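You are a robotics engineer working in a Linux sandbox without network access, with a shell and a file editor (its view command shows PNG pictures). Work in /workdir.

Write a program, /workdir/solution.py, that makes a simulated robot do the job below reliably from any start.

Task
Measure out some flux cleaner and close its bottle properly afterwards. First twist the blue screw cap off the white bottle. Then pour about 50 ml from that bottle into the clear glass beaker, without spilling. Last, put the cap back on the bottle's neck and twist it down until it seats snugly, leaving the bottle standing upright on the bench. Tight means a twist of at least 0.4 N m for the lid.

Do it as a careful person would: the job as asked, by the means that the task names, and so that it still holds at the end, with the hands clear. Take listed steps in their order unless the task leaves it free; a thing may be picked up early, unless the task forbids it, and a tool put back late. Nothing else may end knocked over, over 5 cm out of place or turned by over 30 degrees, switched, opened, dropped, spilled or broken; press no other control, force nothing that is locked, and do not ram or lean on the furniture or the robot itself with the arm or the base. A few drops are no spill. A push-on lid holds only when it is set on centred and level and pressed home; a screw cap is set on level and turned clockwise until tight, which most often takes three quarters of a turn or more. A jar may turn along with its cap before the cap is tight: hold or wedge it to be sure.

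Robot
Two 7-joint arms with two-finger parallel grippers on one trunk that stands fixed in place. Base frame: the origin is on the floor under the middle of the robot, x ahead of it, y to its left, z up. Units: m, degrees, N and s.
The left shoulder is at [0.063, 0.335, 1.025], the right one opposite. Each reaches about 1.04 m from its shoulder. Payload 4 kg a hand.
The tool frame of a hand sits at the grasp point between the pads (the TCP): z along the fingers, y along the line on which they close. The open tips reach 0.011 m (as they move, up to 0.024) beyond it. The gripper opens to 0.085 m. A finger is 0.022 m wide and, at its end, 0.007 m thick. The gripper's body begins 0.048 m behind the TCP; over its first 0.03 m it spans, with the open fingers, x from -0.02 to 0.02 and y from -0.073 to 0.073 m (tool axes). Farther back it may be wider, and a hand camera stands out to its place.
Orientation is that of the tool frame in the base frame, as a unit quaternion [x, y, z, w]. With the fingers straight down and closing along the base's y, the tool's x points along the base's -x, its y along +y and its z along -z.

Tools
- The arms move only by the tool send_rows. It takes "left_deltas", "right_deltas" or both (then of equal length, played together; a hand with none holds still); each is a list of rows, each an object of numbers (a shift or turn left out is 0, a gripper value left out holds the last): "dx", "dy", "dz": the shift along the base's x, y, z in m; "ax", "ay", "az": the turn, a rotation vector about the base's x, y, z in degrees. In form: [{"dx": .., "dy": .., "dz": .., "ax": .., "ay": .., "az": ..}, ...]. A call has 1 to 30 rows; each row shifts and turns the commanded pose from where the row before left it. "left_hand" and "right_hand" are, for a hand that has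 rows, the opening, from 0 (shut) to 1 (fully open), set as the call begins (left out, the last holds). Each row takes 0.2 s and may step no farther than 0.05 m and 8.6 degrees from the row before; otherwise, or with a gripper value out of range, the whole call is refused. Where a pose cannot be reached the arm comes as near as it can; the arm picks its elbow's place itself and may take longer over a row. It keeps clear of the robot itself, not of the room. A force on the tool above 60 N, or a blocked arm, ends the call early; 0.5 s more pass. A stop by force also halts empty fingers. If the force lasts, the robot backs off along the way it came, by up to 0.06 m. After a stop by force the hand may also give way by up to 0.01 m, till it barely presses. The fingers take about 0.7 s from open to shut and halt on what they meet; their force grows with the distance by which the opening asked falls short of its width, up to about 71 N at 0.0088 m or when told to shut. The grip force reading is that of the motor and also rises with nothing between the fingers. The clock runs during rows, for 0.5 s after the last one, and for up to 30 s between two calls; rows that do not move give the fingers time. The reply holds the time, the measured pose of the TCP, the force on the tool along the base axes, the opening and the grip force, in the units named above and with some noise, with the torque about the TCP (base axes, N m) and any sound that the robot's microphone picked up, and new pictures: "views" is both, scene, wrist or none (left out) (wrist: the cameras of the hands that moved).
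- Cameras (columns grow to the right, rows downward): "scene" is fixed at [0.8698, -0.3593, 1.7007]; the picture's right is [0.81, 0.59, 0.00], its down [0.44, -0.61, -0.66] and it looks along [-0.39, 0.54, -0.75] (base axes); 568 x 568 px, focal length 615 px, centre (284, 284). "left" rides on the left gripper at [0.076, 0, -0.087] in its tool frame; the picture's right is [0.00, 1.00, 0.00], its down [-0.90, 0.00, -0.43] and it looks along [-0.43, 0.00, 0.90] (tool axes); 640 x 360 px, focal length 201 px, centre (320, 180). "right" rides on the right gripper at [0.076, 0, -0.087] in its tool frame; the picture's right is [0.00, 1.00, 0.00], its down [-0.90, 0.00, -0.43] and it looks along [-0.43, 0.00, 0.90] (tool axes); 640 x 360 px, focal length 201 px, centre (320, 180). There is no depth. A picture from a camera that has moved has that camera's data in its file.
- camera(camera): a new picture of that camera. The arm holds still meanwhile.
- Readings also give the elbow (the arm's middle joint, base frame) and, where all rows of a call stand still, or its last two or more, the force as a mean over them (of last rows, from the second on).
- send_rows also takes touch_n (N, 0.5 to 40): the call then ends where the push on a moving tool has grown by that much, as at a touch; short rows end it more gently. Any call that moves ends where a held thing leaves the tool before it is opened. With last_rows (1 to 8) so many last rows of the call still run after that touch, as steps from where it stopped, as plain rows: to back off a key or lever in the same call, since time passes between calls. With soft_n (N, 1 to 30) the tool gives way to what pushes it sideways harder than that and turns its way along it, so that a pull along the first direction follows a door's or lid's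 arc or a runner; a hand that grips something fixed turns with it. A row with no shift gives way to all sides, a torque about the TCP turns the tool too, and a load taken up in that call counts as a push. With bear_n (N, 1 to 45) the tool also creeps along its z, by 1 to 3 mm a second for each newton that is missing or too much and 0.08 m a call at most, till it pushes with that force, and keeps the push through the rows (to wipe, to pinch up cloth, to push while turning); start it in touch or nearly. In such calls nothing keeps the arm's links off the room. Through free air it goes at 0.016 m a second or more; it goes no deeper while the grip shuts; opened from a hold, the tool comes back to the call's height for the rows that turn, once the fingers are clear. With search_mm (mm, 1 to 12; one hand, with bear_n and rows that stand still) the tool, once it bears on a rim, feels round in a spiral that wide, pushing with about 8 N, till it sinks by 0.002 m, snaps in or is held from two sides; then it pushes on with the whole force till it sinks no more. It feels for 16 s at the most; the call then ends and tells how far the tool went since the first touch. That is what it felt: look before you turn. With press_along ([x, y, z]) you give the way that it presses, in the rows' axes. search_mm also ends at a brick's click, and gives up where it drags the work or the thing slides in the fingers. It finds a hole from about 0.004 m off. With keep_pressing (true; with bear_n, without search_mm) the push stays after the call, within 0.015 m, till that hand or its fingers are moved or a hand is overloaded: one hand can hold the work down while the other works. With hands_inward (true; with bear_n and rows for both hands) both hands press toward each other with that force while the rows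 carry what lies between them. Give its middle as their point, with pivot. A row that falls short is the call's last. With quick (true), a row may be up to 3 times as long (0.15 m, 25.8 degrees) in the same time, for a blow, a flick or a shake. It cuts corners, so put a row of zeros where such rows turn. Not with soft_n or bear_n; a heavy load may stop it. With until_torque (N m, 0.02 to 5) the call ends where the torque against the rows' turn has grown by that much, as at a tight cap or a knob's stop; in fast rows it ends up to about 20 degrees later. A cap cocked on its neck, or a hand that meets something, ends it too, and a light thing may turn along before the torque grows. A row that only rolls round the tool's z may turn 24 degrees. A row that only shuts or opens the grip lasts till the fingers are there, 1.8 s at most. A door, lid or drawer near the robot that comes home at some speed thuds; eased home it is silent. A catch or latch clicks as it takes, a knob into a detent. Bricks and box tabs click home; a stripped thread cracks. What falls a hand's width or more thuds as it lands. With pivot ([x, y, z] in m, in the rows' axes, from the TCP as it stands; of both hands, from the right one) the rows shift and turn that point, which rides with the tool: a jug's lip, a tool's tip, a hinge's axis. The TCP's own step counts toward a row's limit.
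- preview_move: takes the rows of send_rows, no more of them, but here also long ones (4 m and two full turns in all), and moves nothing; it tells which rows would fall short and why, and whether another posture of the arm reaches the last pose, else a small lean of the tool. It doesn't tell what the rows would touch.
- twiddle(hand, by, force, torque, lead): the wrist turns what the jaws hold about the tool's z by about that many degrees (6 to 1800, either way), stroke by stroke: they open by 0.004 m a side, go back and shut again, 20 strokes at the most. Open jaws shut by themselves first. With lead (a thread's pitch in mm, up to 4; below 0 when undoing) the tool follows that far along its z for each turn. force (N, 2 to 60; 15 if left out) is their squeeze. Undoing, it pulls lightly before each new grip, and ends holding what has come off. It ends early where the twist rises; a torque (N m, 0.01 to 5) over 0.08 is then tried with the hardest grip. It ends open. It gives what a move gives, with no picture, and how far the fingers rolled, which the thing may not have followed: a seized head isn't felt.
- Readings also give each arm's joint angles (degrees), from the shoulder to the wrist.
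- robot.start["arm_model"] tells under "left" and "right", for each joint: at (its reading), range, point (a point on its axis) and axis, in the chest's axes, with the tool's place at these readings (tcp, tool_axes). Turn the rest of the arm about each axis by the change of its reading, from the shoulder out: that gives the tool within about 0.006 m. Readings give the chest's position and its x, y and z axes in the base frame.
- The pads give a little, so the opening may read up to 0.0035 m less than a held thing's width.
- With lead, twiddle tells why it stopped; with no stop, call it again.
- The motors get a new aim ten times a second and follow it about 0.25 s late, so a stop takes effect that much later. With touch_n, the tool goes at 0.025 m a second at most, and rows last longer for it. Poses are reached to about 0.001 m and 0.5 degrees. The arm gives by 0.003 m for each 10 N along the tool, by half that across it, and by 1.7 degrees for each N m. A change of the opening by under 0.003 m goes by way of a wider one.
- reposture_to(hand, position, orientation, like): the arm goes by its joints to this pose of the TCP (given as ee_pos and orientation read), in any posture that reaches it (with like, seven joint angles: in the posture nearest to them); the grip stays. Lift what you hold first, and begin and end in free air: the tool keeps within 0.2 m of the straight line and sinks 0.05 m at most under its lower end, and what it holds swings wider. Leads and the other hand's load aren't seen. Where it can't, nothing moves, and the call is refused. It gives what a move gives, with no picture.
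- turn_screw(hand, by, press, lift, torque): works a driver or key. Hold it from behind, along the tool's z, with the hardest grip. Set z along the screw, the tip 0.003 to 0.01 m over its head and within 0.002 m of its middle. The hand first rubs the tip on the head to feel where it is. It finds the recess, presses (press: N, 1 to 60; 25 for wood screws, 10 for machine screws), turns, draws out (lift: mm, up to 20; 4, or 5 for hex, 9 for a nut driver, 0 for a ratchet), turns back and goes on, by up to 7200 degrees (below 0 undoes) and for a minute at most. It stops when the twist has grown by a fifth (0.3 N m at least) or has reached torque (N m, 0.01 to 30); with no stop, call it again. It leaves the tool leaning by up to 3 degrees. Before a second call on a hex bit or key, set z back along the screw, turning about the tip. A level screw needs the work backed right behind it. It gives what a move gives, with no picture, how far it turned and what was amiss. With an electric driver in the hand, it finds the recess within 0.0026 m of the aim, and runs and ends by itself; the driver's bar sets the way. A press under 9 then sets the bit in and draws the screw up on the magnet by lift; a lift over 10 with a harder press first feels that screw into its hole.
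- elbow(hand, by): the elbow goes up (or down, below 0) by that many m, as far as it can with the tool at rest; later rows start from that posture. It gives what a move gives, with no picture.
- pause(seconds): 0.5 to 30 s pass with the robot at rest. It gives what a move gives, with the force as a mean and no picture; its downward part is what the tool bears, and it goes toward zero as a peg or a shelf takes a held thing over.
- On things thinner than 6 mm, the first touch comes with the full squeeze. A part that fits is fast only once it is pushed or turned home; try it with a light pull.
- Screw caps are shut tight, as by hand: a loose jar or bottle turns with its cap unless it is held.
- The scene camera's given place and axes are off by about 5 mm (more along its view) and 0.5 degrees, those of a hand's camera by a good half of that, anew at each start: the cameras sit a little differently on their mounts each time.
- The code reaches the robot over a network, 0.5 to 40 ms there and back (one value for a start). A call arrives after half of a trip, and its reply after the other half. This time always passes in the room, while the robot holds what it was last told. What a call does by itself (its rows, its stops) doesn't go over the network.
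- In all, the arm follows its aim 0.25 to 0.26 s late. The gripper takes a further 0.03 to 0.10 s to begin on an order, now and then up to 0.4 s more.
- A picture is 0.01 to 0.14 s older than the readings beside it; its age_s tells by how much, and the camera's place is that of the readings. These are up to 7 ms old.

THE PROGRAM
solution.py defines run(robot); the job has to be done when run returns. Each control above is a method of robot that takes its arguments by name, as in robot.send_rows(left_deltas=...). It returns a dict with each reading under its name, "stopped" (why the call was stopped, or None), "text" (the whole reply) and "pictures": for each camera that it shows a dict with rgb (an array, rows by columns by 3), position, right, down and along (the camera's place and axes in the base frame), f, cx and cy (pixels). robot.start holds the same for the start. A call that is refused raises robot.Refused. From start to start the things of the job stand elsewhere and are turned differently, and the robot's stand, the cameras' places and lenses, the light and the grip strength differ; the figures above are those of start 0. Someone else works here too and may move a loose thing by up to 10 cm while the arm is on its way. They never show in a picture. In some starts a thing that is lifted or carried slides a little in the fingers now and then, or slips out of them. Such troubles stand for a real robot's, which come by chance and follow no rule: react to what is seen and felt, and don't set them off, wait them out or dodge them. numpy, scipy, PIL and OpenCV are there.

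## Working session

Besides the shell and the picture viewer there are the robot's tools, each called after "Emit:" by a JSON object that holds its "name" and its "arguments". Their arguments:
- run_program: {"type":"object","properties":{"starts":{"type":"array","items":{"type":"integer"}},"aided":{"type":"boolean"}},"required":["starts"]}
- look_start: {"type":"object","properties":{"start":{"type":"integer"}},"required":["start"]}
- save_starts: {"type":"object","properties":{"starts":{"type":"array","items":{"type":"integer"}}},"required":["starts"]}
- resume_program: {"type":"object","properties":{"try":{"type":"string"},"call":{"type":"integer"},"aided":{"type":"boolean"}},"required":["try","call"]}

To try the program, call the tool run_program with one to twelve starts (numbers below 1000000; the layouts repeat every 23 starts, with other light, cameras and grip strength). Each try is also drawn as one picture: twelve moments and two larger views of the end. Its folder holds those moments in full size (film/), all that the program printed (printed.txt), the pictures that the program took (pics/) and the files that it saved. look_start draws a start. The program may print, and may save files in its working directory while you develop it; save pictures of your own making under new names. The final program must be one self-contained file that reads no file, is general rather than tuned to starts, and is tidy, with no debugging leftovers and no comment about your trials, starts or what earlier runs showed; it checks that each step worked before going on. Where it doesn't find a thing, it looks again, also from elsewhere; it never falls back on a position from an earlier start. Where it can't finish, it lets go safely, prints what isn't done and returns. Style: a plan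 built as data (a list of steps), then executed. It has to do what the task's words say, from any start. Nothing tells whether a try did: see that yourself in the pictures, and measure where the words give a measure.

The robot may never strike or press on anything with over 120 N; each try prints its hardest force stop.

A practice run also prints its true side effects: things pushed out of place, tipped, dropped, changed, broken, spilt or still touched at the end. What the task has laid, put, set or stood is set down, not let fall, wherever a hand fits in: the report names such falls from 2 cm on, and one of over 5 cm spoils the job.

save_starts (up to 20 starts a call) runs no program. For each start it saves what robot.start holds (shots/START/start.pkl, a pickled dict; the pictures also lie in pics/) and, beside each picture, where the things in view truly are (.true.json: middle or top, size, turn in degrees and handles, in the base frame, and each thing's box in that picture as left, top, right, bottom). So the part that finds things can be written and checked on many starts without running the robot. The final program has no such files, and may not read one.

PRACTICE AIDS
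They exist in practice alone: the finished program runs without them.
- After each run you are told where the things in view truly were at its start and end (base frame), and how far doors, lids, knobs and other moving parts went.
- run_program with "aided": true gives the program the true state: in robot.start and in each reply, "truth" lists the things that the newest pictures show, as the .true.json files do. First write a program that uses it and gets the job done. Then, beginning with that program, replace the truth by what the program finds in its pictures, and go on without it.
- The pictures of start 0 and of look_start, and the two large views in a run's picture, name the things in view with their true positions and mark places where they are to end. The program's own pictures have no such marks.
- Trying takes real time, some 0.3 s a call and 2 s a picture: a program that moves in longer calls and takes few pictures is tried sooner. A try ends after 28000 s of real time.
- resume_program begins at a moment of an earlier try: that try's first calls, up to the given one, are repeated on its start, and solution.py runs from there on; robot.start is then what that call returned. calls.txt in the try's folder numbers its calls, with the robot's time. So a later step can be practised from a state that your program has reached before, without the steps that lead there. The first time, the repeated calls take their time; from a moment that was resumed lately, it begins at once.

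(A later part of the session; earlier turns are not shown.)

```bash
cd /workdir && sed -n 420,900p dev/core.py
```

```text
class Gauge:
    """Reads the beaker's level against a close view of it while it was empty."""
    HEIGHTS = np.arange(0.0035, 0.045, 0.0001)

    def __init__(self, view, foot):
        self.foot = foot
        steady, self.clear = self.steady(view)
        self.offset = foot - steady
        self.empty = self.profile(view, foot)

    def steady(self, view):
        """The foot, shifted across the line of sight till the rim fits this view."""
        across = np.array([unit(np.cross(self.foot - view.place, UP)), UP])
        shift, quality = search(lambda trial, width: rim_mark(view, self.foot + trial @ across, width),
                                [0, 0], [0.003, 0.003], (2, 1.5), 200)
        return self.foot + shift @ across, quality

    def profile(self, view, foot):
        lines = Lathe(view, foot + self.HEIGHTS[:, None] * UP).arc(0, LIQUID_R, 0, 360, 90)
        inner, outer = view.across('tint', lines, 2, (1, -1))
        return np.tanh((inner - outer) / 0.05).mean(1)

    def in_place(self, view):
        return self.steady(view)[1] > 0.6 * self.clear

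    def millilitres(self, view):
        """What the beaker holds, or None if no tinted surface shows."""
        rise = self.profile(view, self.steady(view)[0] + self.offset) - self.empty
        if rise.max() < 0.2:
            return None
        level = np.average(self.HEIGHTS, weights=np.maximum(rise - 0.75 * rise.max(), 0))
        return np.pi * LIQUID_R ** 2 * (level - LIQUID_FLOOR) * 1e6


# ---------------------------------------------------------------- planning

class Hold:
    """How the bottle lies in the holder's tool frame, and the hand's poses that follow from it."""

    def __init__(self, mouth=None, lean=-GRIP_PITCH):
        self.lean, self.axis = lean, leaning(lean, 0.0)
        self.mouth = self.axis * (MOUTH_H - GRIP_H) - 0.002 * UP if mouth is None else mouth

    def is_firm(self):
        """Whether the pads lie well on the straight part of the body."""
        below_mouth = self.mouth @ self.axis
        outwards = (self.mouth - below_mouth * self.axis)[2]
        return (MOUTH_H - below_mouth < BODY_H - 0.007 and outwards < 0.009
                and abs(self.lean + GRIP_PITCH) < 13)

    def pose(self, mouth, yaw, tilt=0.0):
        fingers = turn(flat(yaw - 90), self.lean).apply(flat(yaw))
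        R = turn(flat(yaw), tilt) * facing(flat(yaw - 90), fingers)
        return Pose(mouth - R.apply(self.mouth), R)

    def upright(self, foot, yaw, up=0.0):
        return self.pose(np.r_[foot[:2], BENCH + MOUTH_H + up], yaw)

    def approach(self, foot, yaw):
        """The way to a standing bottle: high behind it, level behind it, and round it."""
        at = self.upright(foot, yaw)
        return [at.shifted(-0.11 * flat(yaw) + 0.145 * UP), at.shifted(-0.08 * flat(yaw) + 0.017 * UP), at]

    def pouring(self, beaker, yaw, side, tilt, back=0.0, up=0.0):
        """The lip over the beaker, as low as the rim and the things on the bench allow."""
        forward, cos, sin = flat(yaw - 90 * side), np.cos(np.radians(tilt)), np.sin(np.radians(tilt))
        height = (BODY_R - NECK_R) * sin + max(BEAKER_H + 0.005 + 0.045 * cos, LOW + MOUTH_H * cos)
        lip = np.r_[beaker[:2], BENCH + height + up] - 0.007 * forward - (0.008 + back) * flat(yaw)
        return self.pose(lip - NECK_R * (forward * cos - UP * sin), yaw, side * tilt)

    def lying(self, mouth, yaw, roll):
        """The hand over a bottle that lies with its neck towards yaw, rolled about it."""
        R = turn(flat(yaw), roll) * turn(flat(yaw + 90), 90) * self.pose(mouth, yaw).R
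        return Pose(mouth - R.apply(self.mouth), R)

    def balls(self, pose):
        middles = self.mouth - np.outer([0.012, 0.055, 0.085, 0.115, 0.145], self.axis)
        return np.vstack([hand_balls(pose), np.c_[pose.point(middles), [0.018, 0.036, 0.036, 0.036, 0.04]]])

    def capping(self, pose, above):
        """The capper's pose on the bottle's axis, closing the same way as the holder."""
        axis = pose.R.apply(self.axis)
        return Pose(pose.point(self.mouth) + above * axis, facing(pose.R.apply([0, -1, 0]), -axis))


def hand_balls(pose):
    return np.c_[pose.point(HAND[:, :3]), HAND[:, 3]]


def strain(hand, pose):
    """The cost of a pose for an arm with its elbow up: 0 is easy, infinite is out of reach."""
    fingers = pose.R.apply(UP)
    wrist = pose.p - WRIST * fingers - SHOULDER[hand]
    reach, out = np.linalg.norm(wrist), unit(wrist)
    if not 0.27 < reach < 0.722:
        return np.inf
    along = (UPPER_ARM ** 2 - FOREARM ** 2 + reach ** 2) / (2 * reach)
    elbow = along * out + np.sqrt(UPPER_ARM ** 2 - along ** 2) * unit(UP - out * out[2])
    bend = np.degrees(np.arccos(np.clip(unit(wrist - elbow) @ fingers, -1, 1)))
    if bend > 110:
        return np.inf
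    return (max(0, reach - 0.66, 0.33 - reach) / 0.05) ** 2 + (max(0, bend - 85) / 25) ** 2


def crowding(balls, things):
    """The cost of the balls' nearness to things that stand about as (foot, radius, height)."""
    balls, gap = np.vstack(balls), np.inf
    for foot, radius, height in things:
        aside = np.linalg.norm(balls[:, :2] - foot[:2], axis=1) - radius
        above = balls[:, 2] - BENCH - height
        apart = np.where((aside > 0) & (above > 0), np.hypot(aside, above), np.maximum(aside, above))
        gap = min(gap, (apart - balls[:, 3]).min())
    return np.inf if gap < 0.006 else (max(0, 0.05 - gap) / 0.015) ** 2


def cheapest(options):
    return min(options, key=lambda option: option[0])


def plan_grasp(hand, hold, foot, things):
    """The cost and the yaw of the best way to the standing bottle."""
    def option(off):
        yaw = heading(foot - SHOULDER[hand]) + off
        high, near, at = hold.approach(foot, yaw)
        poses = [high, near, at, at.shifted(HIGH * UP), near.shifted((at.p - near.p) / 2),
                 near.shifted((high.p - near.p) / 3)]
        return (max(strain(hand, pose) for pose in poses) + (off / 40) ** 2
                + crowding([hand_balls(pose) for pose in poses], things)), yaw
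    return cheapest(option(off) for off in range(-75, 76, 5))


def plan_place(hand, hold, foot, things):
    """The place nearest to that foot at which the held bottle can be put down, and the yaw."""
    def option(place):
        cost, yaw = plan_grasp(hand, hold, place, things)
        return cost + crowding([np.r_[place[:2], BENCH + 0.05, BODY_R]], things), (place, yaw)
    for away in (0, 0.015, 0.03, 0.05, 0.08, 0.11):
        angles = range(0, 360, 30) if away else [0]
        cost, best = cheapest(option(foot + away * flat(angle)) for angle in angles)
        if cost < np.inf:
            return best
    raise Trouble('there is no free place for the bottle')


def plan_pour(hand, hold, beaker, things):
    """The cost, the yaw and the side of the best way to pour."""
    def option(off, side):
        yaw = heading(beaker - SHOULDER[hand]) + off
        poses = [hold.pouring(beaker, yaw, side, tilt, VIEW_BACK, HIGH - LOW) for tilt in (0, 30, VIEW_TILT)]
        poses += [hold.pouring(beaker, yaw, side, *how) for how in ((VIEW_TILT, VIEW_BACK), (72,), (88,))]
        return (max(strain(hand, pose) for pose in poses) + (off / 40) ** 2 + 0.5 * (side != SIDE[hand])
                + crowding([hold.balls(pose) for pose in poses], things)), (yaw, side)
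    return cheapest(option(off, side) for off in range(-60, 61, 10) for side in (1, -1))


def plan_work(hand, hold, things):
    """The cost, the mouth's place and the yaw at which the capper best reaches the cap."""
    side, tilt = SIDE[hand], np.radians(WORK_TILT)

    def option(x, y, off):
        mouth = np.array([x, side * y, BENCH + 0.07 + MOUTH_H * np.cos(tilt) + BODY_R * np.sin(tilt)])
        yaw = heading(mouth - SHOULDER[hand]) + side * off
        pose = hold.pose(mouth, yaw, side * WORK_TILT)
        return (strain(hand, pose) + strain(OTHER[hand], hold.capping(pose, 0.06)) + (off / 40) ** 2
                + ((0.7 - x) / 0.04) ** 2 + crowding([hold.balls(pose)], things)), (mouth, yaw)
    return cheapest(option(x, y, off) for x in (0.58, 0.62, 0.66, 0.68, 0.7)
                    for y in np.arange(-0.3, 0.11, 0.05) for off in (-30, -15, 0, 15))


def drawn_back(pose):
    return pose.shifted(pose.R.apply(-0.07 * UP) + 0.04 * UP)


def swung_up(hand, pose):
    """The pose with the whole arm raised about its shoulder and drawn in a little."""
    yaw = heading(pose.p - SHOULDER[hand])
    swing = turn(flat(yaw - 90), 25)
    return Pose(SHOULDER[hand] + swing.apply(pose.p - SHOULDER[hand]) - 0.1 * flat(yaw), swing * pose.R)


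def plan_lying(hand, hold, mouth, yaw, things):
    """The cost and the roll of the best way down to a lying bottle."""
    def option(roll):
        at = hold.lying(mouth, yaw, roll)
        cost = max(strain(hand, at), strain(hand, drawn_back(at))) + (roll / 16) ** 2
        if cost < np.inf:
            cost += crowding([hand_balls(at), hand_balls(drawn_back(at))], things)
        return cost, roll
    return cheapest(option(roll) for roll in range(-24, 25, 8))


def plan_rescue(mouth, yaw, things, grips):
    """The cost, the hand, the hold and the roll with which a lying bottle is best gripped."""
    def option(hand, height, lean):
        hold = Hold(leaning(lean, 0.0) * (MOUTH_H - height) + 0.005 * UP, lean)
        cost, roll = plan_lying(hand, hold, mouth, yaw, things)
        return cost + ((lean + GRIP_PITCH) / 20) ** 2, (hand, hold, roll)
    return cheapest(option(hand, *grip) for hand in SIDE for grip in grips)


def plan_pick(hand, middle, axis, things):
    """The cost and the pose of the best grip from above on the fallen cap, and its free face there."""
    def option(yaw, pitch):
        R = turn(flat(yaw), pitch) * facing(flat(yaw), -UP)
        fingers, face = R.apply(UP), R.inv().apply(axis)
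        face *= np.sign(face @ [-0.1, 0, 1])
        height = max(middle[2] - 0.008, BENCH + 0.002 + 0.011 * np.hypot(*fingers[:2]))
        at = Pose(np.r_[middle[:2] + 0.012 * fingers[:2], height] - FINGER_TIP * fingers, R)
        cost = max(strain(hand, at), strain(hand, drawn_back(at))) if face[0] < 0.6 else np.inf
        if cost < np.inf:
            cost += crowding([hand_balls(at), hand_balls(drawn_back(at))], things)
        return cost + (pitch / 15) ** 2 + (top_posture(hand, at)[6] / 120) ** 4, (at, face)
    yaws = range(0, 360, 15) if axis[2] else heading(axis) + np.array([-90, 90])
    return cheapest(option(yaw, pitch) for yaw in yaws for pitch in range(-30, 31, 10))


def plan_pass(giver, middle, face, things):
    """The poses of the giver, and of the taker who comes to that face with its fingers crosswise."""
    def option(y, yaw, roll, way):
        place, fingers = np.array([0.7, y, BENCH + 0.3]), flat(SIDE[giver] * yaw)
        takes = Pose(place - CAP_DEPTH * fingers, turn(fingers, roll) * facing(UP, fingers))
        R = takes.R * facing(np.cross(face, [0, way, 0]), -face).inv()
        gives = Pose(place - R.apply(middle), R)
        cost = strain(giver, gives) + strain(OTHER[giver], takes.shifted(-0.07 * fingers))
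        if cost < np.inf:
            cost += (crowding([hand_balls(gives), hand_balls(takes)], things)
                     + min(3, crowding([np.r_[place[:2], BENCH, 0.03]], things)))
        return cost - gives.R.apply([1, 0, 0])[2] - takes.R.apply([1, 0, 0])[2], (gives, takes)
    return cheapest(option(y, yaw, roll, way) for y in (0, -0.1, 0.1) for yaw in (45, 60, 75, 90)
                    for roll in range(0, 360, 45) for way in (1, -1))[1]


def likeliest_spot(guess, misses):
    """Where between the fingers the cap's middle most likely is, given where it is not."""
    spots = guess + np.mgrid[-20:21, -8:9].reshape(2, -1).T * 0.0002
    odds = np.exp(-0.5 * (((spots - guess) / [0.001, 0.0004]) ** 2).sum(1))
    for miss in misses:
        odds *= 1 - 0.8 * np.exp(-0.5 * (np.linalg.norm(spots - miss, axis=1) / 0.0008) ** 4)
    return spots[odds.argmax()]


def side_posture(hand, yaw):
    """Joint angles, roughly, of an arm that grips from the side with its elbow up."""
    return [-SIDE[hand] * yaw - 15, 30, -20, 115, 0, -40, 15]


def top_posture(hand, pose):
    """Joint angles, roughly, of an arm that grips from above with its elbow up."""
    yaw = heading(pose.p - SHOULDER[hand])
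    camera = heading(turn(UP, -yaw).apply(pose.R.apply([1, 0, 0])))
    return [-SIDE[hand] * yaw, 30, 0, 70, 0, 30, -SIDE[hand] * camera]


def lookout(hand, x, y, z, inward, pitch=44):
    """A pose over the front of the bench from which the hand's camera sees all of it."""
    side = SIDE[hand]
    R = turn(UP, -side * inward) * turn([0, 1, 0], -pitch) * Rotation.from_quat([0, 1, 0, 0])
    return Pose(np.array([x, side * y, z]), R)


# ---------------------------------------------------------------- moving

class Arms:
    """The robot's controls, with each move checked."""

    def __init__(self, robot):
        self.robot, self.now, self.mounts = robot, robot.start, {}

    def call(self, control, **arguments):
        self.now = getattr(self.robot, control)(**arguments)
        return self.now

    def pose(self, hand):
        return Pose(np.array(self.now[hand + '_ee_pos']), Rotation.from_quat(self.now[hand + '_orientation']))

    def gap(self, hand):
        return self.now[hand + '_finger_gap']

    def wrist(self, hand):
        return self.now[hand + '_joint angles'][6]

    def weigh(self, hand, seconds):
        return -self.call('pause', seconds=seconds)[hand + '_mean force'][2]

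    def scene(self):
        return View(self.robot.camera(camera='scene')['pictures']['scene'])

    def look(self, hand):
        """A new view from the hand's camera, in that hand's tool frame."""
        self.call('pause', seconds=0.5)
        view = View(self.robot.camera(camera=hand)['pictures'][hand])
        if hand in self.mounts:
            return view.placed(*self.mounts[hand])
        return view.moved(self.pose(hand).inverse())

    def look_out(self, hand):
        """A new view from the hand's camera, in the base frame."""
        return self.look(hand).moved(self.pose(hand))

    def grip(self, hand, opening):
        self.call('send_rows', **{hand + '_deltas': [{}] * 4, hand + '_hand': opening})

    def why_stopped(self, hand, gap):
        """What stopped the last move, if anything; the fingers had that gap before it."""
        if self.gap(hand) < gap - 0.005 or 'left the tool' in (self.now['stopped'] or ''):
            raise Slipped(f'what the {hand} hand held has slipped')
        return self.now['stopped']

    def play(self, hand, poses, step, angle, batch=30, **options):
        """Send the hand through the poses, checking its hold after each batch of rows; gives any stop."""
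        rows, last, gap = [], self.pose(hand), self.gap(hand)
        for pose in poses:
            shift, spin = pose.p - last.p, np.degrees((pose.R * last.R.inv()).as_rotvec())
            count = int(max(np.linalg.norm(shift) / step, np.linalg.norm(spin) / angle)) + 1
            row = dict(zip(('dx', 'dy', 'dz', 'ax', 'ay', 'az'), (np.r_[shift, spin] / count).tolist()))
            rows, last = rows + [row] * count, pose
        for first in range(0, len(rows), batch):
            self.call('send_rows', **{hand + '_deltas': rows[first:first + batch]}, **options)
            if self.why_stopped(hand, gap):
                break
        return self.now['stopped']

    def move(self, hand, poses, step=0.02, angle=4.0, batch=30):
        """Go through the poses, and make up for any give that the arm had at the outset."""
        wanted = poses[-1]
        for way, near in ((poses, 0.002), ([wanted], 0.008)):
            stop = self.play(hand, way, step, angle, batch)
            if stop:
                raise Trouble(stop)
            reached = self.pose(hand)
            if distance(reached.p, wanted.p) < near and (reached.R * wanted.R.inv()).magnitude() < 8 * near:
                return
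        raise FellShort(f'the {hand} hand fell short of its pose')

    def feel(self, hand, pose, force, step=0.003):
        """Go slowly towards the pose; tells whether the hand touched something on the way."""
        return self.play(hand, [pose], step, 2.0, touch_n=force) is not None

    def reposture(self, hand, pose, like):
        """Go to the pose by the joints or, where the arm finds no such way, in a straight line."""
        gap = self.gap(hand)
        try:
            self.call('reposture_to', hand=hand, position=pose.p.tolist(),
                      orientation=pose.R.as_quat().tolist(), like=like)
        except self.robot.Refused:
            return self.move(hand, [pose])
        if self.why_stopped(hand, gap):
            raise Trouble(self.now['stopped'])

    def raise_elbow(self, hand):
        """Bring a sagging elbow up again, which keeps the wrist off its limits."""
        if abs(self.now[hand + '_joint angles'][2]) > 40:
            self.call('elbow', hand=hand, by=0.2)

    def roll_to(self, hand, wrist):
        """Roll the hand about its fingers till its last joint reads so."""
        pose = self.pose(hand)
        angles = np.linspace(0, SIDE[hand] * (wrist - self.wrist(hand)), 5)[1:]
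        self.move(hand, [Pose(pose.p, pose.R * turn(UP, angle)) for angle in angles], angle=8.0)


# ---------------------------------------------------------------- the job

class Job:
    def __init__(self, robot):
        self.arms = Arms(robot)
        self.holder = self.capper = None
        self.bottle = self.beaker = self.spray = None    # their feet on the bench
        self.yaw = None                                  # of the holder, where the bottle stood
        self.hold = self.neck = Hold()                   # the bottle in the holder
        self.cap = None                                  # the cap's middle in the capper
        self.fallen_cap = None                           # where it lies on the bench
        self.free_wrist = None                           # the capper's last joint before twisting
        self.repostured = set()                          # arms that have left their first posture
        self.lookouts = itertools.cycle(LOOKOUTS)
        self.gauge = None
        self.poured = 0.0                                # ml in the beaker
        self.onset = None                                # the tilt at which pouring began
        self.holding = self.has_cap = self.opened = False
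        self.capped = True

    # Finding things.

    def things(self, with_beaker=True):
        """What the holder has to keep clear of."""
        waiting = lookout(self.capper, *WAITING_WITH_CAP).point([0.03, 0, -0.04]) if self.has_cap else None
        things = [(self.spray, SPRAY_R, SPRAY_H), (waiting, 0.085, 0.5), (self.fallen_cap, 0.06, 0.02),
                  (self.beaker if with_beaker else None, BEAKER_R + 0.008, BEAKER_H + 0.002)]
        return [thing for thing in things if thing[0] is not None]

    def all_views(self):
        return [self.arms.scene()] + [self.arms.look_out(hand) for hand in SIDE]

    def calibrate(self, hand):
        start = self.arms.robot.start
        pose = Pose(np.array(start[hand + '_ee_pos']), Rotation.from_quat(start[hand + '_orientation']))
        view = self.arms.look(hand)
        first = View(start['pictures'][hand]).moved(pose.inverse()).placed(view.place, view.axes)
        shift, quality = fit_mount([first, view])
        self.arms.mounts[hand] = view.place + shift * (quality > 0.2), view.axes

    def spot_bottle(self, views):
        foot, strength = scan(views, bottle_sign)
        if strength > 0.55:
            self.bottle = foot
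        return strength > 0.55

    def spot_beaker(self, views, shun=(), least=0.4):
        foot, strength = scan(views, beaker_sign, shun)
        if strength > least:
            self.beaker = foot
        return strength > least

    def beaker_has_moved(self):
        before = self.beaker
        return self.spot_beaker(self.all_views(), least=0.8) and distance(before, self.beaker) > 0.025

    def spot_spray(self, views):
        foot, strength = scan(views, spray_sign)
        if strength > 0.8:
            self.spray = foot

    def go_to_lookout(self):
        """Bring both hands' cameras over the bench, each time to another place."""
        where = next(self.lookouts)
        for hand in SIDE:
            if hand in self.repostured:
                self.park(hand)
            self.arms.move(hand, [lookout(hand, *where)], 0.04, 8.0)
            if hand not in self.arms.mounts:
                self.calibrate(hand)

    def survey(self):
        arms, views = self.arms, [View(self.arms.robot.start['pictures']['scene'])]
        for _ in LOOKOUTS:
            self.go_to_lookout()
            views = (views or [arms.scene()]) + [arms.look_out(hand) for hand in SIDE]
            if self.spot_bottle(views) and self.spot_beaker(views):
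                return self.spot_spray(views)
            views = []
        raise Trouble('the bottle or the beaker is not to be seen')

    def find_bottle_again(self):
        """Look over the bench for the capped bottle, and stand it up if it has fallen over."""
        for _ in range(7):
            self.go_to_lookout()
            views = self.all_views()
            self.spot_spray(views)
            self.spot_beaker(views, least=0.8)
            foot, standing = search(lambda feet, width: outline_mark(views, feet, UP, width),
                                    scan(views, bottle_sign)[0], [0.02, 0.02, 0], (5, 3, 2))
            mouth, yaw, lying = fit_lying(views, self.bottle, 0, 0.4, 200)
            if lying > max(standing, 0.24):
                self.rescue(mouth, yaw, views)
            elif standing > 0.16:
                self.bottle = foot
                return
        raise Trouble('the bottle is not seen standing upright')

    def see_standing(self, spread):
        """Find the bottle near where it is thought to stand; gives how far off it was."""
        foot, quality = fit_standing(self.arms.look_out(self.holder), self.bottle, spread, self.capped)
        if quality < 0.25:
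            return np.inf
        off, self.bottle = distance(foot[:2], self.bottle[:2]), np.r_[foot[:2], BENCH]
        return off

    def holds_body(self):
        return abs(self.arms.gap(self.holder) - 2 * BODY_R) < 0.0055

    def see_held(self, view=None, play=0.0):
        """Find how the bottle lies in the fingers now; gives the cap's height over its seat."""
        for _ in range(2):
            mouth, lean, _, lift, quality = fit_held(view or self.arms.look(self.holder), self.capped, play)
            if quality > 0.22:
                break
            view = None
        if quality <= 0.22 or not self.holds_body():
            raise Slipped('the bottle has slipped in the fingers')
        self.hold, self.neck = Hold(mouth * [1, 0, 1], lean), Hold(mouth, lean)
```

```bash
cd /workdir && sed -n 900,1511p dev/core.py
```

```text
        self.hold, self.neck = Hold(mouth * [1, 0, 1], lean), Hold(mouth, lean)
        return lift

    def check_cap(self):
        if self.arms.gap(self.capper) < 0.028:
            raise Slipped('the cap has slipped out of the fingers')

    def cap_seat(self):
        """Where the middle of the seated cap would be, in the capper's tool frame."""
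        seat = self.arms.pose(self.holder).point(self.neck.mouth + (CAP_MID - MOUTH_H) * self.neck.axis)
        return self.arms.pose(self.capper).inverse().point(seat)

    def see_cap(self):
        """Find how deep in the fingers the cap is that touches the bottle; gives its lift."""
        view = self.arms.look_out(self.holder).moved(self.arms.pose(self.capper).inverse())
        seat = np.r_[self.cap[:2], self.cap_seat()[2]]
        lift, quality = fit_cap_lift(view, seat)
        if quality < 0.07:
            return np.inf
        self.cap = seat - lift * UP
        return lift

    # Taking the bottle and putting it down.

    def choose_hands(self):
        def cost(hand):
            return (plan_grasp(hand, Hold(), self.bottle, self.things())[0]
                    + plan_pour(hand, Hold(), self.beaker, self.things(False))[0]
                    + plan_work(hand, Hold(), self.things())[0]
                    - 3 * (hand == self.holder))
        if self.holder is None or not self.opened:
            self.holder = min(SIDE, key=cost)
        self.capper = OTHER[self.holder]

    def park(self, hand):
        """Take the hand out of the way; with the cap, it stays over the bench."""
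        pose = lookout(hand, *(WAITING_WITH_CAP if self.has_cap and hand == self.capper else PARKED))
        if hand in self.repostured:
            if self.arms.pose(hand).p[2] < BENCH + MOUTH_H:
                self.arms.move(hand, [drawn_back(self.arms.pose(hand)), swung_up(hand, self.arms.pose(hand))])
            self.arms.reposture(hand, pose, self.arms.robot.start[hand + '_joint angles'])
            self.repostured.remove(hand)
        elif distance(self.arms.pose(hand).p, pose.p) > 0.01:
            if self.holding and distance(self.arms.pose(hand).p, self.over_mouth(0).p) < 0.045:
                if not self.has_cap:
                    self.arms.grip(hand, CAP_OPENING)
                self.lift_capper()
            self.arms.move(hand, [pose], 0.025, 6.0)

    def reach_for_bottle(self):
        """Bring the open fingers round the bottle; False if things are not as they were seen."""
        arms, hand = self.arms, self.holder
        cost, self.yaw = plan_grasp(hand, Hold(), self.bottle, self.things())
        if cost == np.inf:
            return False
        high = Hold().approach(self.bottle, self.yaw)[0]
        if hand in self.repostured:
            arms.move(hand, [high])
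        else:
            arms.reposture(hand, high, side_posture(hand, self.yaw))
            self.repostured.add(hand)
        if self.see_standing(0.04) > 0.03 or self.beaker_has_moved():
            return False
        arms.move(hand, [Hold().approach(self.bottle, self.yaw)[1]])
        if self.see_standing(0.02) < 0.015:
            arms.move(hand, Hold().approach(self.bottle, self.yaw)[1:], 0.012)
            if self.see_standing(0.012) < 0.006:
                arms.move(hand, Hold().approach(self.bottle, self.yaw)[2:], 0.005)
                return True
        self.back_away()
        return False

    def back_away(self):
        near = self.arms.pose(self.holder).shifted(-0.08 * flat(self.yaw) + 0.017 * UP)
        high = Hold().approach(self.bottle, self.yaw)[0]
        self.arms.move(self.holder, [near, Pose(np.r_[near.p[:2], high.p[2]], high.R)], 0.015)

    def take_bottle(self):
        arms = self.arms
        for _ in range(6):
            self.choose_hands()
            if not self.has_cap:
                self.park(self.capper)
            if not self.reach_for_bottle():
                if self.capped:
                    self.find_bottle_again()
                else:
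                    self.spot_beaker(self.all_views(), least=0.8)
                continue
            arms.grip(self.holder, 0.0)
            self.holding = True
            try:
                if arms.play(self.holder, [arms.pose(self.holder).shifted(0.04 * UP)], 0.008, 2.0):
                    raise Slipped('the bottle did not lift freely')
                self.check_hold()
                return
            except Slipped:
                self.let_bottle_go()
        raise Trouble('the bottle could not be gripped')

    def check_hold(self, view=None):
        self.see_held(view)
        if not self.hold.is_firm():
            raise Slipped('the bottle has slid too far in the fingers')

    def open_holder(self):
        self.arms.grip(self.holder, 1.0)
        self.holding = False

    def let_bottle_go(self):
        """Lower the bottle till the bench bears it, open the fingers and back away."""
        arms, hand = self.arms, self.holder
        for _ in range(4):
            pose = arms.pose(hand)
            low = pose.p[2] < BENCH + CAP_TOP + FINGER_TIP
            if arms.gap(hand) < EMPTY_GAP or (low and arms.weigh(hand, 2) < 1.0):
                break
            arms.feel(hand, Pose(np.r_[pose.p[:2], BENCH + GRIP_H - 0.02], pose.R), 3.0)
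        else:
            raise Trouble('the bottle did not meet the bench')
        self.open_holder()
        self.back_away()

    def carry(self, foot, yaw):
        """Right the bottle, and carry it above the things on the bench to over the given place."""
        arms, hold = self.arms, self.hold
        pose = arms.pose(self.holder)
        axis, mouth = pose.R.apply(hold.axis), pose.point(hold.mouth)
        now = heading(pose.R.apply(np.cross([0, 1, 0], hold.axis)) * -1)
        lowest = mouth[2] - MOUTH_H * axis[2] - BODY_R * np.hypot(*axis[:2])
        raised = pose.shifted(max(0, BENCH + HIGH - lowest) * UP)
        arms.move(self.holder, [raised, hold.upright(mouth, now, HIGH)], 0.014, 3.5)
        arms.raise_elbow(self.holder)
        try:
            arms.move(self.holder, [hold.upright(foot, yaw, HIGH)], batch=3)
        except FellShort:
            arms.reposture(self.holder, hold.upright(foot, yaw, HIGH + 0.05), side_posture(self.holder, yaw))
            arms.move(self.holder, [hold.upright(foot, yaw, HIGH)])

    def lower_bottle(self):
        """Bring the bottle upright and low over the free place nearest to where it stood."""
        if not self.holds_body():
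            self.hold = Hold(np.zeros(3), self.hold.lean)  # it may hang as low as by its cap
        self.bottle, self.yaw = plan_place(self.holder, self.hold, self.bottle, self.things())
        self.carry(self.bottle, self.yaw)
        try:
            for up in (0.06, 0.012):
                if abs(self.hold.lean + GRIP_PITCH) < LEAN_RANGE - 3:
                    self.see_held()
                    self.arms.move(self.holder, [self.hold.upright(self.bottle, self.yaw, up)], 0.012, 3.0)
        except Slipped:
            pass  # the rest of the way is then done by feel

    def put_bottle_down(self):
        self.park(self.capper)
        if self.arms.gap(self.holder) > EMPTY_GAP:
            self.lower_bottle()
        self.let_bottle_go()
        if self.see_standing(0.04) == np.inf:
            if not self.capped:
                raise Trouble('the open bottle is not seen standing upright')
            self.find_bottle_again()

    # A bottle that has fallen over.

    def rescue(self, mouth, yaw, views):
        """Pick the lying bottle up; stand it up, or else lay it where that can be done."""
        arms = self.arms
        cost, way = plan_rescue(mouth, yaw, self.things(), STANDING_GRIPS)
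        can_stand = cost < np.inf
        if not can_stand:
            cost, way = plan_rescue(mouth, yaw, self.things(), MOVING_GRIPS)
        if cost == np.inf:
            raise Trouble('the fallen bottle is out of reach')
        self.holder, self.hold, roll = way
        self.capper = OTHER[self.holder]
        self.park(self.capper)
        new_place = None if can_stand else self.plan_laying(mouth, views)
        try:
            if self.grip_lying(mouth, yaw, roll):
                if can_stand:
                    arms.roll_to(self.holder, 0)
                else:
                    self.lay_down(new_place)
        except Slipped:
            self.open_holder()
            arms.play(self.holder, [arms.pose(self.holder).shifted(0.12 * UP)], 0.015, 4.0)
        if self.holding:
            self.lower_bottle()
            self.let_bottle_go()

    def grip_lying(self, mouth, yaw, roll):
        """Grip the lying bottle from above and lift it; tells whether it came along."""
        arms, hand, at = self.arms, self.holder, self.hold.lying(mouth, yaw, roll)
        arms.reposture(hand, swung_up(hand, at), top_posture(hand, at))
        self.repostured.add(hand)
        arms.move(hand, [drawn_back(at)])
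        seen, seen_yaw, quality = fit_lying([arms.look_out(hand)], mouth, yaw, 0.02, 15)
        if quality > 0.3 and distance(seen, mouth) < 0.04:
            at = self.hold.lying(seen, seen_yaw, roll)
            arms.move(hand, [drawn_back(at), at.shifted(at.R.apply(-0.05 * UP))], 0.008)
            arms.feel(hand, at, 6.0)
            if distance(arms.pose(hand).p, at.p) < 0.008:
                arms.grip(hand, 0.0)
                self.holding = self.holds_body()
            if not self.holding:
                self.open_holder()
        arms.move(hand, [drawn_back(at), swung_up(hand, at)], 0.012)
        return self.holding

    def plan_laying(self, mouth, views):
        """The holder's pose that lays the bottle on bare bench, where it can be stood up from."""
        things, nearest = self.things(), min(self.bottle[0], self.beaker[0])
        middles = np.array([(nearest + x, mouth[1] + y, BENCH)
                            for x in (0, 0.04, 0.08) for y in np.linspace(-0.24, 0.24, 13)])
        bare = np.min([np.max([bare_sign(view, middles + [0, y, 0]) for view in views], 0)
                       for y in (-0.04, 0.04)], 0)

        def option(middle, plain, yaw):
            place = middle + BODY_R * UP + MOUTH_H / 2 * flat(yaw)
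            cost, roll = plan_lying(self.holder, self.hold, place, yaw, things)
            at = self.hold.lying(place, yaw, roll)
            if cost < np.inf:
                cost += plan_rescue(place, yaw, things, STANDING_GRIPS[1::2])[0]
            return cost + crowding([self.hold.balls(at)], things) + 30 * (1 - plain), at
        cost, at = cheapest(option(middle, plain, yaw) for middle, plain in zip(middles, bare)
                            for yaw in (-105, -75, 75, 105))
        if cost == np.inf:
            raise Trouble('the fallen bottle cannot be brought within reach')
        return at

    def lay_down(self, at):
        arms, hand = self.arms, self.holder
        arms.move(hand, [swung_up(hand, at), drawn_back(at)])
        if not arms.feel(hand, at.shifted(0.02 * UP), 3.0):
            arms.feel(hand, at.shifted(-0.02 * UP), 3.0)
        self.open_holder()
        arms.move(hand, [drawn_back(arms.pose(hand)), swung_up(hand, at)], 0.012)

    # The cap.

    def present(self):
        """Hold the bottle still, leaning towards the capper."""
        cost, (mouth, yaw) = plan_work(self.holder, self.hold, self.things())
        if cost == np.inf:
            raise Slipped('the capper cannot reach the bottle as it is held')
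        if distance(self.arms.pose(self.holder).point(self.hold.mouth), mouth) > 0.03:
            self.carry(mouth, yaw)
        for _ in range(3):
            before = self.hold
            self.arms.move(self.holder, [before.pose(mouth, yaw, SIDE[self.holder] * WORK_TILT)], 0.012, 3.0)
            self.check_hold()
            if distance(before.mouth, self.hold.mouth) < 0.004 and abs(before.lean - self.hold.lean) < 3:
                break

    def over_mouth(self, above):
        return self.neck.capping(self.arms.pose(self.holder), above)

    def bring_capper(self):
        hover = self.over_mouth(0.06)
        if distance(self.arms.pose(self.capper).p, hover.p) > 0.08:
            aside = 0.3 * (self.arms.pose(self.capper).p - hover.p)
            self.arms.move(self.capper, [hover.shifted(aside + 0.01 * UP), hover], 0.025, 6.0)
            self.free_wrist = self.arms.wrist(self.capper)

    def twist(self, above, **how):
        """Centre the open fingers on the cap and twist it; gives why the twisting stopped."""
        for step in (0.008, 0.003):
            self.arms.move(self.capper, [self.over_mouth(above)], step)
        reply = self.arms.call('twiddle', hand=self.capper, **how)
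        if 'crack' in reply['text']:
            raise Trouble('the thread cracked')
        return reply['stopped'] or ''

    def lift_capper(self):
        """Draw the capper off along the bottle's axis and unwind its wrist."""
        pose = self.arms.pose(self.capper)
        self.arms.move(self.capper, [Pose(self.over_mouth(0.055).p, pose.R)], 0.008)
        self.arms.roll_to(self.capper, self.free_wrist)

    def take_cap_off(self):
        arms = self.arms
        arms.grip(self.capper, CAP_OPENING)
        self.bring_capper()
        for _ in range(4):
            lift = self.see_held(play=0.012)
            stop = self.twist(0.011 + lift, by=-900, force=60, lead=-3)
            self.cap = self.cap_seat() * [1, 0, 1] - CAP_LOOSE * UP
            pose = arms.pose(self.capper)
            pulled = Pose(pose.point(-0.016 * UP), pose.R)
            if 'come off' in stop and not arms.feel(self.capper, pulled, 10.0):
                self.has_cap, self.opened, self.capped = True, True, False
                self.lift_capper()
                self.check_cap()
                return self.see_held()
            arms.grip(self.capper, CAP_OPENING)
            self.lift_capper()
        raise Trouble('the cap did not come off')

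    def uncap(self):
        if self.capped:
            self.present()
            self.take_cap_off()
        self.park(self.capper)

    def cap_over_mouth(self, gap, spot):
        """The capper's pose that holds the cap level, its edge that far over the mouth."""
        level = self.over_mouth(gap + CAP_MID - CAP_LOW)
        return Pose(level.point(-np.r_[spot, self.cap[2]]), level.R)

    def set_cap_on(self):
        """Lower the cap till it touches; let go if it is over the neck, else aim anew."""
        arms, hand, misses = self.arms, self.capper, []
        for _ in range(24):
            self.check_cap()
            self.see_held()
            spot = likeliest_spot(self.cap[:2], misses[-12:])
            arms.move(hand, [self.cap_over_mouth(0.008, spot)], 0.005)
            arms.feel(hand, self.cap_over_mouth(-0.03, spot), 3.5, 0.0015)
            fingertips_on_ring = self.cap_seat()[2] + CAP_MID - RING_H < FINGER_TIP
            if self.see_cap() < MOUTH_H - CAP_LOW - 0.0028 or fingertips_on_ring:
                arms.grip(hand, CAP_OPENING)
                self.has_cap, self.capped = False, True
                return
            misses.append(self.cap_seat()[:2])
            arms.move(hand, [self.cap_over_mouth(0.026, spot)], 0.006)
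        raise Trouble('the cap did not go onto the neck')

    def tighten(self):
        """Twist the cap down; tells whether it has become tight on its seat."""
        for _ in range(2):
            lift = self.see_held(play=0.012)
            stop = self.twist(0.0135 + lift, by=900, force=30, lead=3, torque=TIGHT_NM)
            self.arms.grip(self.capper, CAP_OPENING)
            self.lift_capper()
            if 'torque asked for' in stop and self.see_held(play=0.012) < 0.001:
                return True
        return False

    def recap(self):
        if not (self.has_cap or self.capped):
            self.fetch_cap()
        self.present()
        self.bring_capper()
        for tries_left in (2, 1, 0):
            if self.has_cap:
                self.set_cap_on()
            if self.tighten():
                return self.park(self.capper)
            if tries_left:
                self.take_cap_off()
        raise Trouble('the cap did not seat tightly')

    # A cap that has fallen.

    def fetch_cap(self):
        """Find the cap on the bench, and end with it in the capper and the bottle in the holder."""
        arms, shun = self.arms, []
        if self.holding:
            self.park(self.capper)
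            self.carry(self.bottle, self.yaw)
        for where in 2 * CAP_LOOKOUTS:
            views = []
            for hand in [self.capper] if self.holding else SIDE:
                self.park(hand)
                arms.move(hand, [lookout(hand, *where)], 0.03, 6.0)
                views.append(arms.look_out(hand))
            place, strength = scan(views + [arms.scene()], cap_sign, shun[-2:], CAP_ZONE)
            if strength < 0.7:
                continue
            if self.holding:
                self.fallen_cap = place
                self.bottle = plan_place(self.capper, Hold(), self.bottle, self.things())[0]
                self.put_bottle_down()
                self.fallen_cap = None
            things = self.things() + [(self.bottle, BODY_R, MOUTH_H)]
            face = self.pick_cap(place, things)
            if face is not None:
                self.turn_cap(face, things)
                return self.take_bottle()
            shun.append(place)
        raise Trouble('the fallen cap was not found within reach')

    def pick_cap(self, middle, things):
        """Look at the cap from above, then grip and lift it; gives its free face in the fingers."""
        arms, axis = self.arms, UP
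        hand = min(SIDE, key=lambda hand: plan_pick(hand, middle, axis, things)[0])
        self.capper, self.holder = hand, OTHER[hand]
        self.park(self.holder)
        arms.grip(hand, CAP_OPENING)
        for gripping in (False, True):
            cost, (at, face) = plan_pick(hand, middle, axis, things)
            if cost == np.inf:
                break
            arms.reposture(hand, swung_up(hand, at), top_posture(hand, at))
            self.repostured.add(hand)
            arms.move(hand, [drawn_back(at)] + [at.shifted(at.R.apply(-0.04 * UP))] * gripping, 0.012)
            seen, axis, quality = fit_fallen_cap(arms.look_out(hand), middle)
            if gripping and quality > 0.25 and abs(seen[2] - middle[2]) < 0.004:
                arms.feel(hand, at.shifted((seen - middle) * [1, 1, 0]), 3.0)
                arms.grip(hand, 0.0)
                self.cap = arms.pose(hand).inverse().point(seen) * [1, 0, 1]
                self.has_cap = abs(arms.gap(hand) - 2 * CAP_R) < 0.005
                if not self.has_cap:
                    arms.grip(hand, CAP_OPENING)
            arms.move(hand, [drawn_back(at), swung_up(hand, at)], 0.012)
            if quality <= 0.25:
                break
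            middle = seen
        return face if self.has_cap else None

    def turn_cap(self, face, things):
        """Pass the cap from hand to hand till one has taken it by its top; that one is the capper."""
        arms = self.arms
        for _ in range(3):
            giver, taker = self.capper, self.holder
            gives, takes = plan_pass(giver, self.cap, face, things)
            clear = takes.shifted(takes.R.apply(-0.06 * UP))
            arms.grip(taker, CAP_OPENING)
            for hand, pose in ((giver, gives), (taker, clear)):
                arms.reposture(hand, pose, MEETING_POSTURE)
                self.repostured.add(hand)
            self.check_cap()
            view = arms.look(taker)
            guess = arms.pose(taker).inverse().point(arms.pose(giver).point(self.cap))
            seen = fit_loose_cap(view, guess, lambda yaw: -UP, [0.0003, 0.008, 0.008])[0]
            arms.move(taker, [Pose(arms.pose(taker).point(seen - CAP_DEPTH * UP), takes.R)], 0.005)
            arms.grip(taker, 0.0)
            aside = arms.pose(taker).inverse().point(arms.pose(giver).point(self.cap))[0]
            arms.grip(giver, CAP_OPENING)
            self.capper, self.holder, self.cap, face = taker, giver, np.array([aside, 0, CAP_DEPTH]), UP
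            arms.move(giver, [gives.shifted(gives.R.apply(-0.06 * UP))], 0.01)
            self.park(giver)
            self.check_cap()
            if hollowness(view, seen) < 0.1:
                return self.park(taker)
        raise Trouble('the top of the cap was not made out')

    # The pour.

    def see_beaker(self, view, spread):
        """Find the beaker near where it is thought to stand."""
        def mark(feet, width):
            return rim_mark(view, feet, width) if self.poured else beaker_sign(view, feet, width)
        foot, quality = search(mark, self.beaker, [spread, spread, 0.001], (4, 2.5, 1.5), 4000)
        if quality > 0.22:
            self.beaker = foot
        return quality > 0.22

    def go_to_beaker(self):
        """Bring the tilted bottle low beside the beaker; gives the way to pour and a view."""
        arms, hand, shun = self.arms, self.holder, []
        for _ in range(5):
            cost, way = plan_pour(hand, self.hold, self.beaker, self.things(False))
            if cost == np.inf:
                raise Trouble('there is no free way to pour')
            poses = [self.hold.pouring(self.beaker, *way, tilt, VIEW_BACK, HIGH - LOW)
                     for tilt in np.linspace(0, VIEW_TILT, 5)]
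            self.carry(poses[0].point(self.hold.mouth), way[0])
            arms.move(hand, poses[1:], 0.012, 3.0)
            view = arms.look(hand)
            self.check_hold(view)
            if self.see_beaker(view.moved(arms.pose(hand)), 0.03):
                view = self.view_beaker(way)
                if self.see_beaker(view, 0.008):
                    return way, view
            shun.append(self.beaker)
            if not self.spot_beaker(self.all_views(), shun):
                self.carry(*plan_work(hand, self.hold, self.things())[1])
                self.spot_beaker(self.all_views(), shun[:-1])
                shun = []
        raise Trouble('the beaker is not to be seen')

    def view_beaker(self, way):
        arms = self.arms
        arms.move(self.holder, [self.hold.pouring(self.beaker, *way, VIEW_TILT, VIEW_BACK)], 0.012, 2.5)
        view = arms.look(self.holder)
        self.see_held(view)
        return view.moved(arms.pose(self.holder))

    def beaker_is_below(self, view):
        return search(lambda feet, width: rim_mark(view, feet, width),
                      self.beaker, [0.006, 0.006, 0.002], (4, 3), 400)[1] > 0.25

    def dose(self, way, tilt):
        """Tip the bottle over the beaker till the flow has died down; gives the tilt reached."""
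        arms, hand, dry = self.arms, self.holder, min(72, tilt - 9)
        arms.move(hand, [self.hold.pouring(self.beaker, *way, dry)], 0.012, 2.5)
        view = arms.look(hand)
        self.check_hold(view)
        if not self.beaker_is_below(view.moved(arms.pose(hand))):
            return None
        poses = [self.hold.pouring(self.beaker, *way, angle) for angle in (dry, tilt - 5, tilt)]
        arms.move(hand, poses[:2], 0.006, 2.0)
        arms.move(hand, poses[2:], 0.005, 0.7)
        arms.call('pause', seconds=8)
        reached = np.degrees(np.arccos(arms.pose(hand).R.apply(self.hold.axis)[2]))
        arms.move(hand, poses[:1], 0.006, 2.5)
        arms.call('pause', seconds=1.5)
        return reached

    def measure(self, view, full_weight):
        """Check the amount that the tilt tells against the level and, in doubt, the weight."""
        seen = self.gauge.millilitres(view)
        if seen is None or abs(seen - self.poured) > 6:
            weighed = (full_weight - self.arms.weigh(self.holder, 30)) / N_PER_ML
            others = [weighed] if seen is None else [weighed, seen]
            amount = max(0, np.clip(self.poured, min(others) - 4, max(others) + 4))
            self.onset += (self.poured - amount) / ML_PER_DEGREE
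            self.poured = amount

    def pour(self):
        self.park(self.capper)
        way, view = self.go_to_beaker()
        full_weight = self.arms.weigh(self.holder, 30) + self.poured * N_PER_ML
        if self.gauge is None:
            self.gauge = Gauge(view, self.beaker)
            self.onset = FULL_TILT - max(0, full_weight - FULL_N - 0.08) / N_PER_ML / ML_PER_DEGREE
        for _ in range(25):
            tilt = self.onset + min(TARGET_ML, self.poured + DOSE_ML) / ML_PER_DEGREE
            if self.poured > TARGET_ML - SHORT_ML or tilt > 100:
                break
            reached = self.dose(way, tilt)
            if reached is not None:
                self.poured = max(self.poured, (reached - self.onset) * ML_PER_DEGREE)
            view = self.view_beaker(way)
            self.gauge.foot = self.beaker
            if reached is None or not self.gauge.in_place(view):
                way, view = self.go_to_beaker()
                self.gauge.foot = self.beaker
            if reached is not None:
                self.measure(view, full_weight)
        if not -SHORT_ML < self.poured - TARGET_ML < OVER_ML:
            raise Trouble(f'the beaker holds about {self.poured:.0f} ml')

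    # The end.

    def lay_cap_down(self):
        """Set the cap down on a bare part of the bench."""
        arms, hand = self.arms, self.capper
        self.park(hand)
        R = lookout(hand, 0, 0, 0, -35, 20).R
        places = np.array([(x, SIDE[hand] * y, BENCH) for x in np.arange(0.62, 0.82, 0.01)
                           for y in np.arange(0.1, 0.5, 0.01)])
        standing = self.things() + [(self.bottle, BODY_R, CAP_TOP)]
        free = [strain(hand, pose.shifted(0.22 * UP)) + crowding([hand_balls(pose)], standing) < 3
                for pose in (Pose(place + 0.03 * UP, R) for place in places)]
        bare = bare_sign(arms.scene(), places) + bare_sign(arms.look_out(hand), places)
        low = Pose(places[np.argmax(bare * free)] + 0.015 * UP, R)
        arms.move(hand, [low.shifted(0.24 * UP), low.shifted(0.14 * UP)])
        arms.feel(hand, low, 3.0)
        if arms.pose(hand).p[2] < BENCH + 0.04:
            arms.grip(hand, 0.5)
            self.has_cap = False
        arms.move(hand, [low.shifted(0.24 * UP)])

    def clear_hands(self):
        """Put down whatever is still held, and move the hands away."""
        if self.holding:
            self.put_bottle_down()
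        if self.has_cap:
            self.lay_cap_down()
        if self.capper:
            self.park(self.capper)

    def recover(self):
        """After a slip: see where the cap has gone, or put the bottle down and grip it afresh."""
        if self.has_cap and self.arms.gap(self.capper) < EMPTY_GAP:
            self.has_cap = False
            self.arms.grip(self.capper, CAP_OPENING)
            if self.holding:
                view = self.arms.look(self.holder)
                self.capped = fit_held(view, True, 0.012)[-1] > fit_held(view, False)[-1]
        elif self.holding:
            self.put_bottle_down()
            self.take_bottle()


# Each step: what it is, how it is done, and what must hold before it.
PLAN = [
    ('find the bottle and the beaker', Job.survey, lambda job: True),
    ('pick up the bottle', Job.take_bottle, lambda job: job.bottle is not None and job.beaker is not None),
    ('twist the cap off', Job.uncap, lambda job: job.holding),
    ('pour 50 ml into the beaker', Job.pour, lambda job: job.holding and job.opened),
    ('screw the cap back on', Job.recap, lambda job: job.holding and job.opened),
    ('stand the bottle on the bench', Job.put_bottle_down, lambda job: job.holding),
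    ('clear the hands', Job.clear_hands, lambda job: True),
]


def attempt(job, step):
    """Do a step; if the bottle slips meanwhile, grip it afresh and do the step again."""
    for slips in range(5):
        try:
            if slips:
                job.recover()
            return step(job)
        except Slipped as slip:
            reason = str(slip)
    raise Trouble(reason)


def run(robot):
    job, undone = Job(robot), []
    for name, step, ready in PLAN:
        try:
            if not ready(job):
                raise Trouble('an earlier step failed')
            attempt(job, step)
        except (Trouble, robot.Refused) as why:
            undone.append(f'Not done: {name} ({why}).')
    print('\n'.join(undone) or f'Done: about {job.poured:.0f} ml poured, cap tight, bottle standing.')
```

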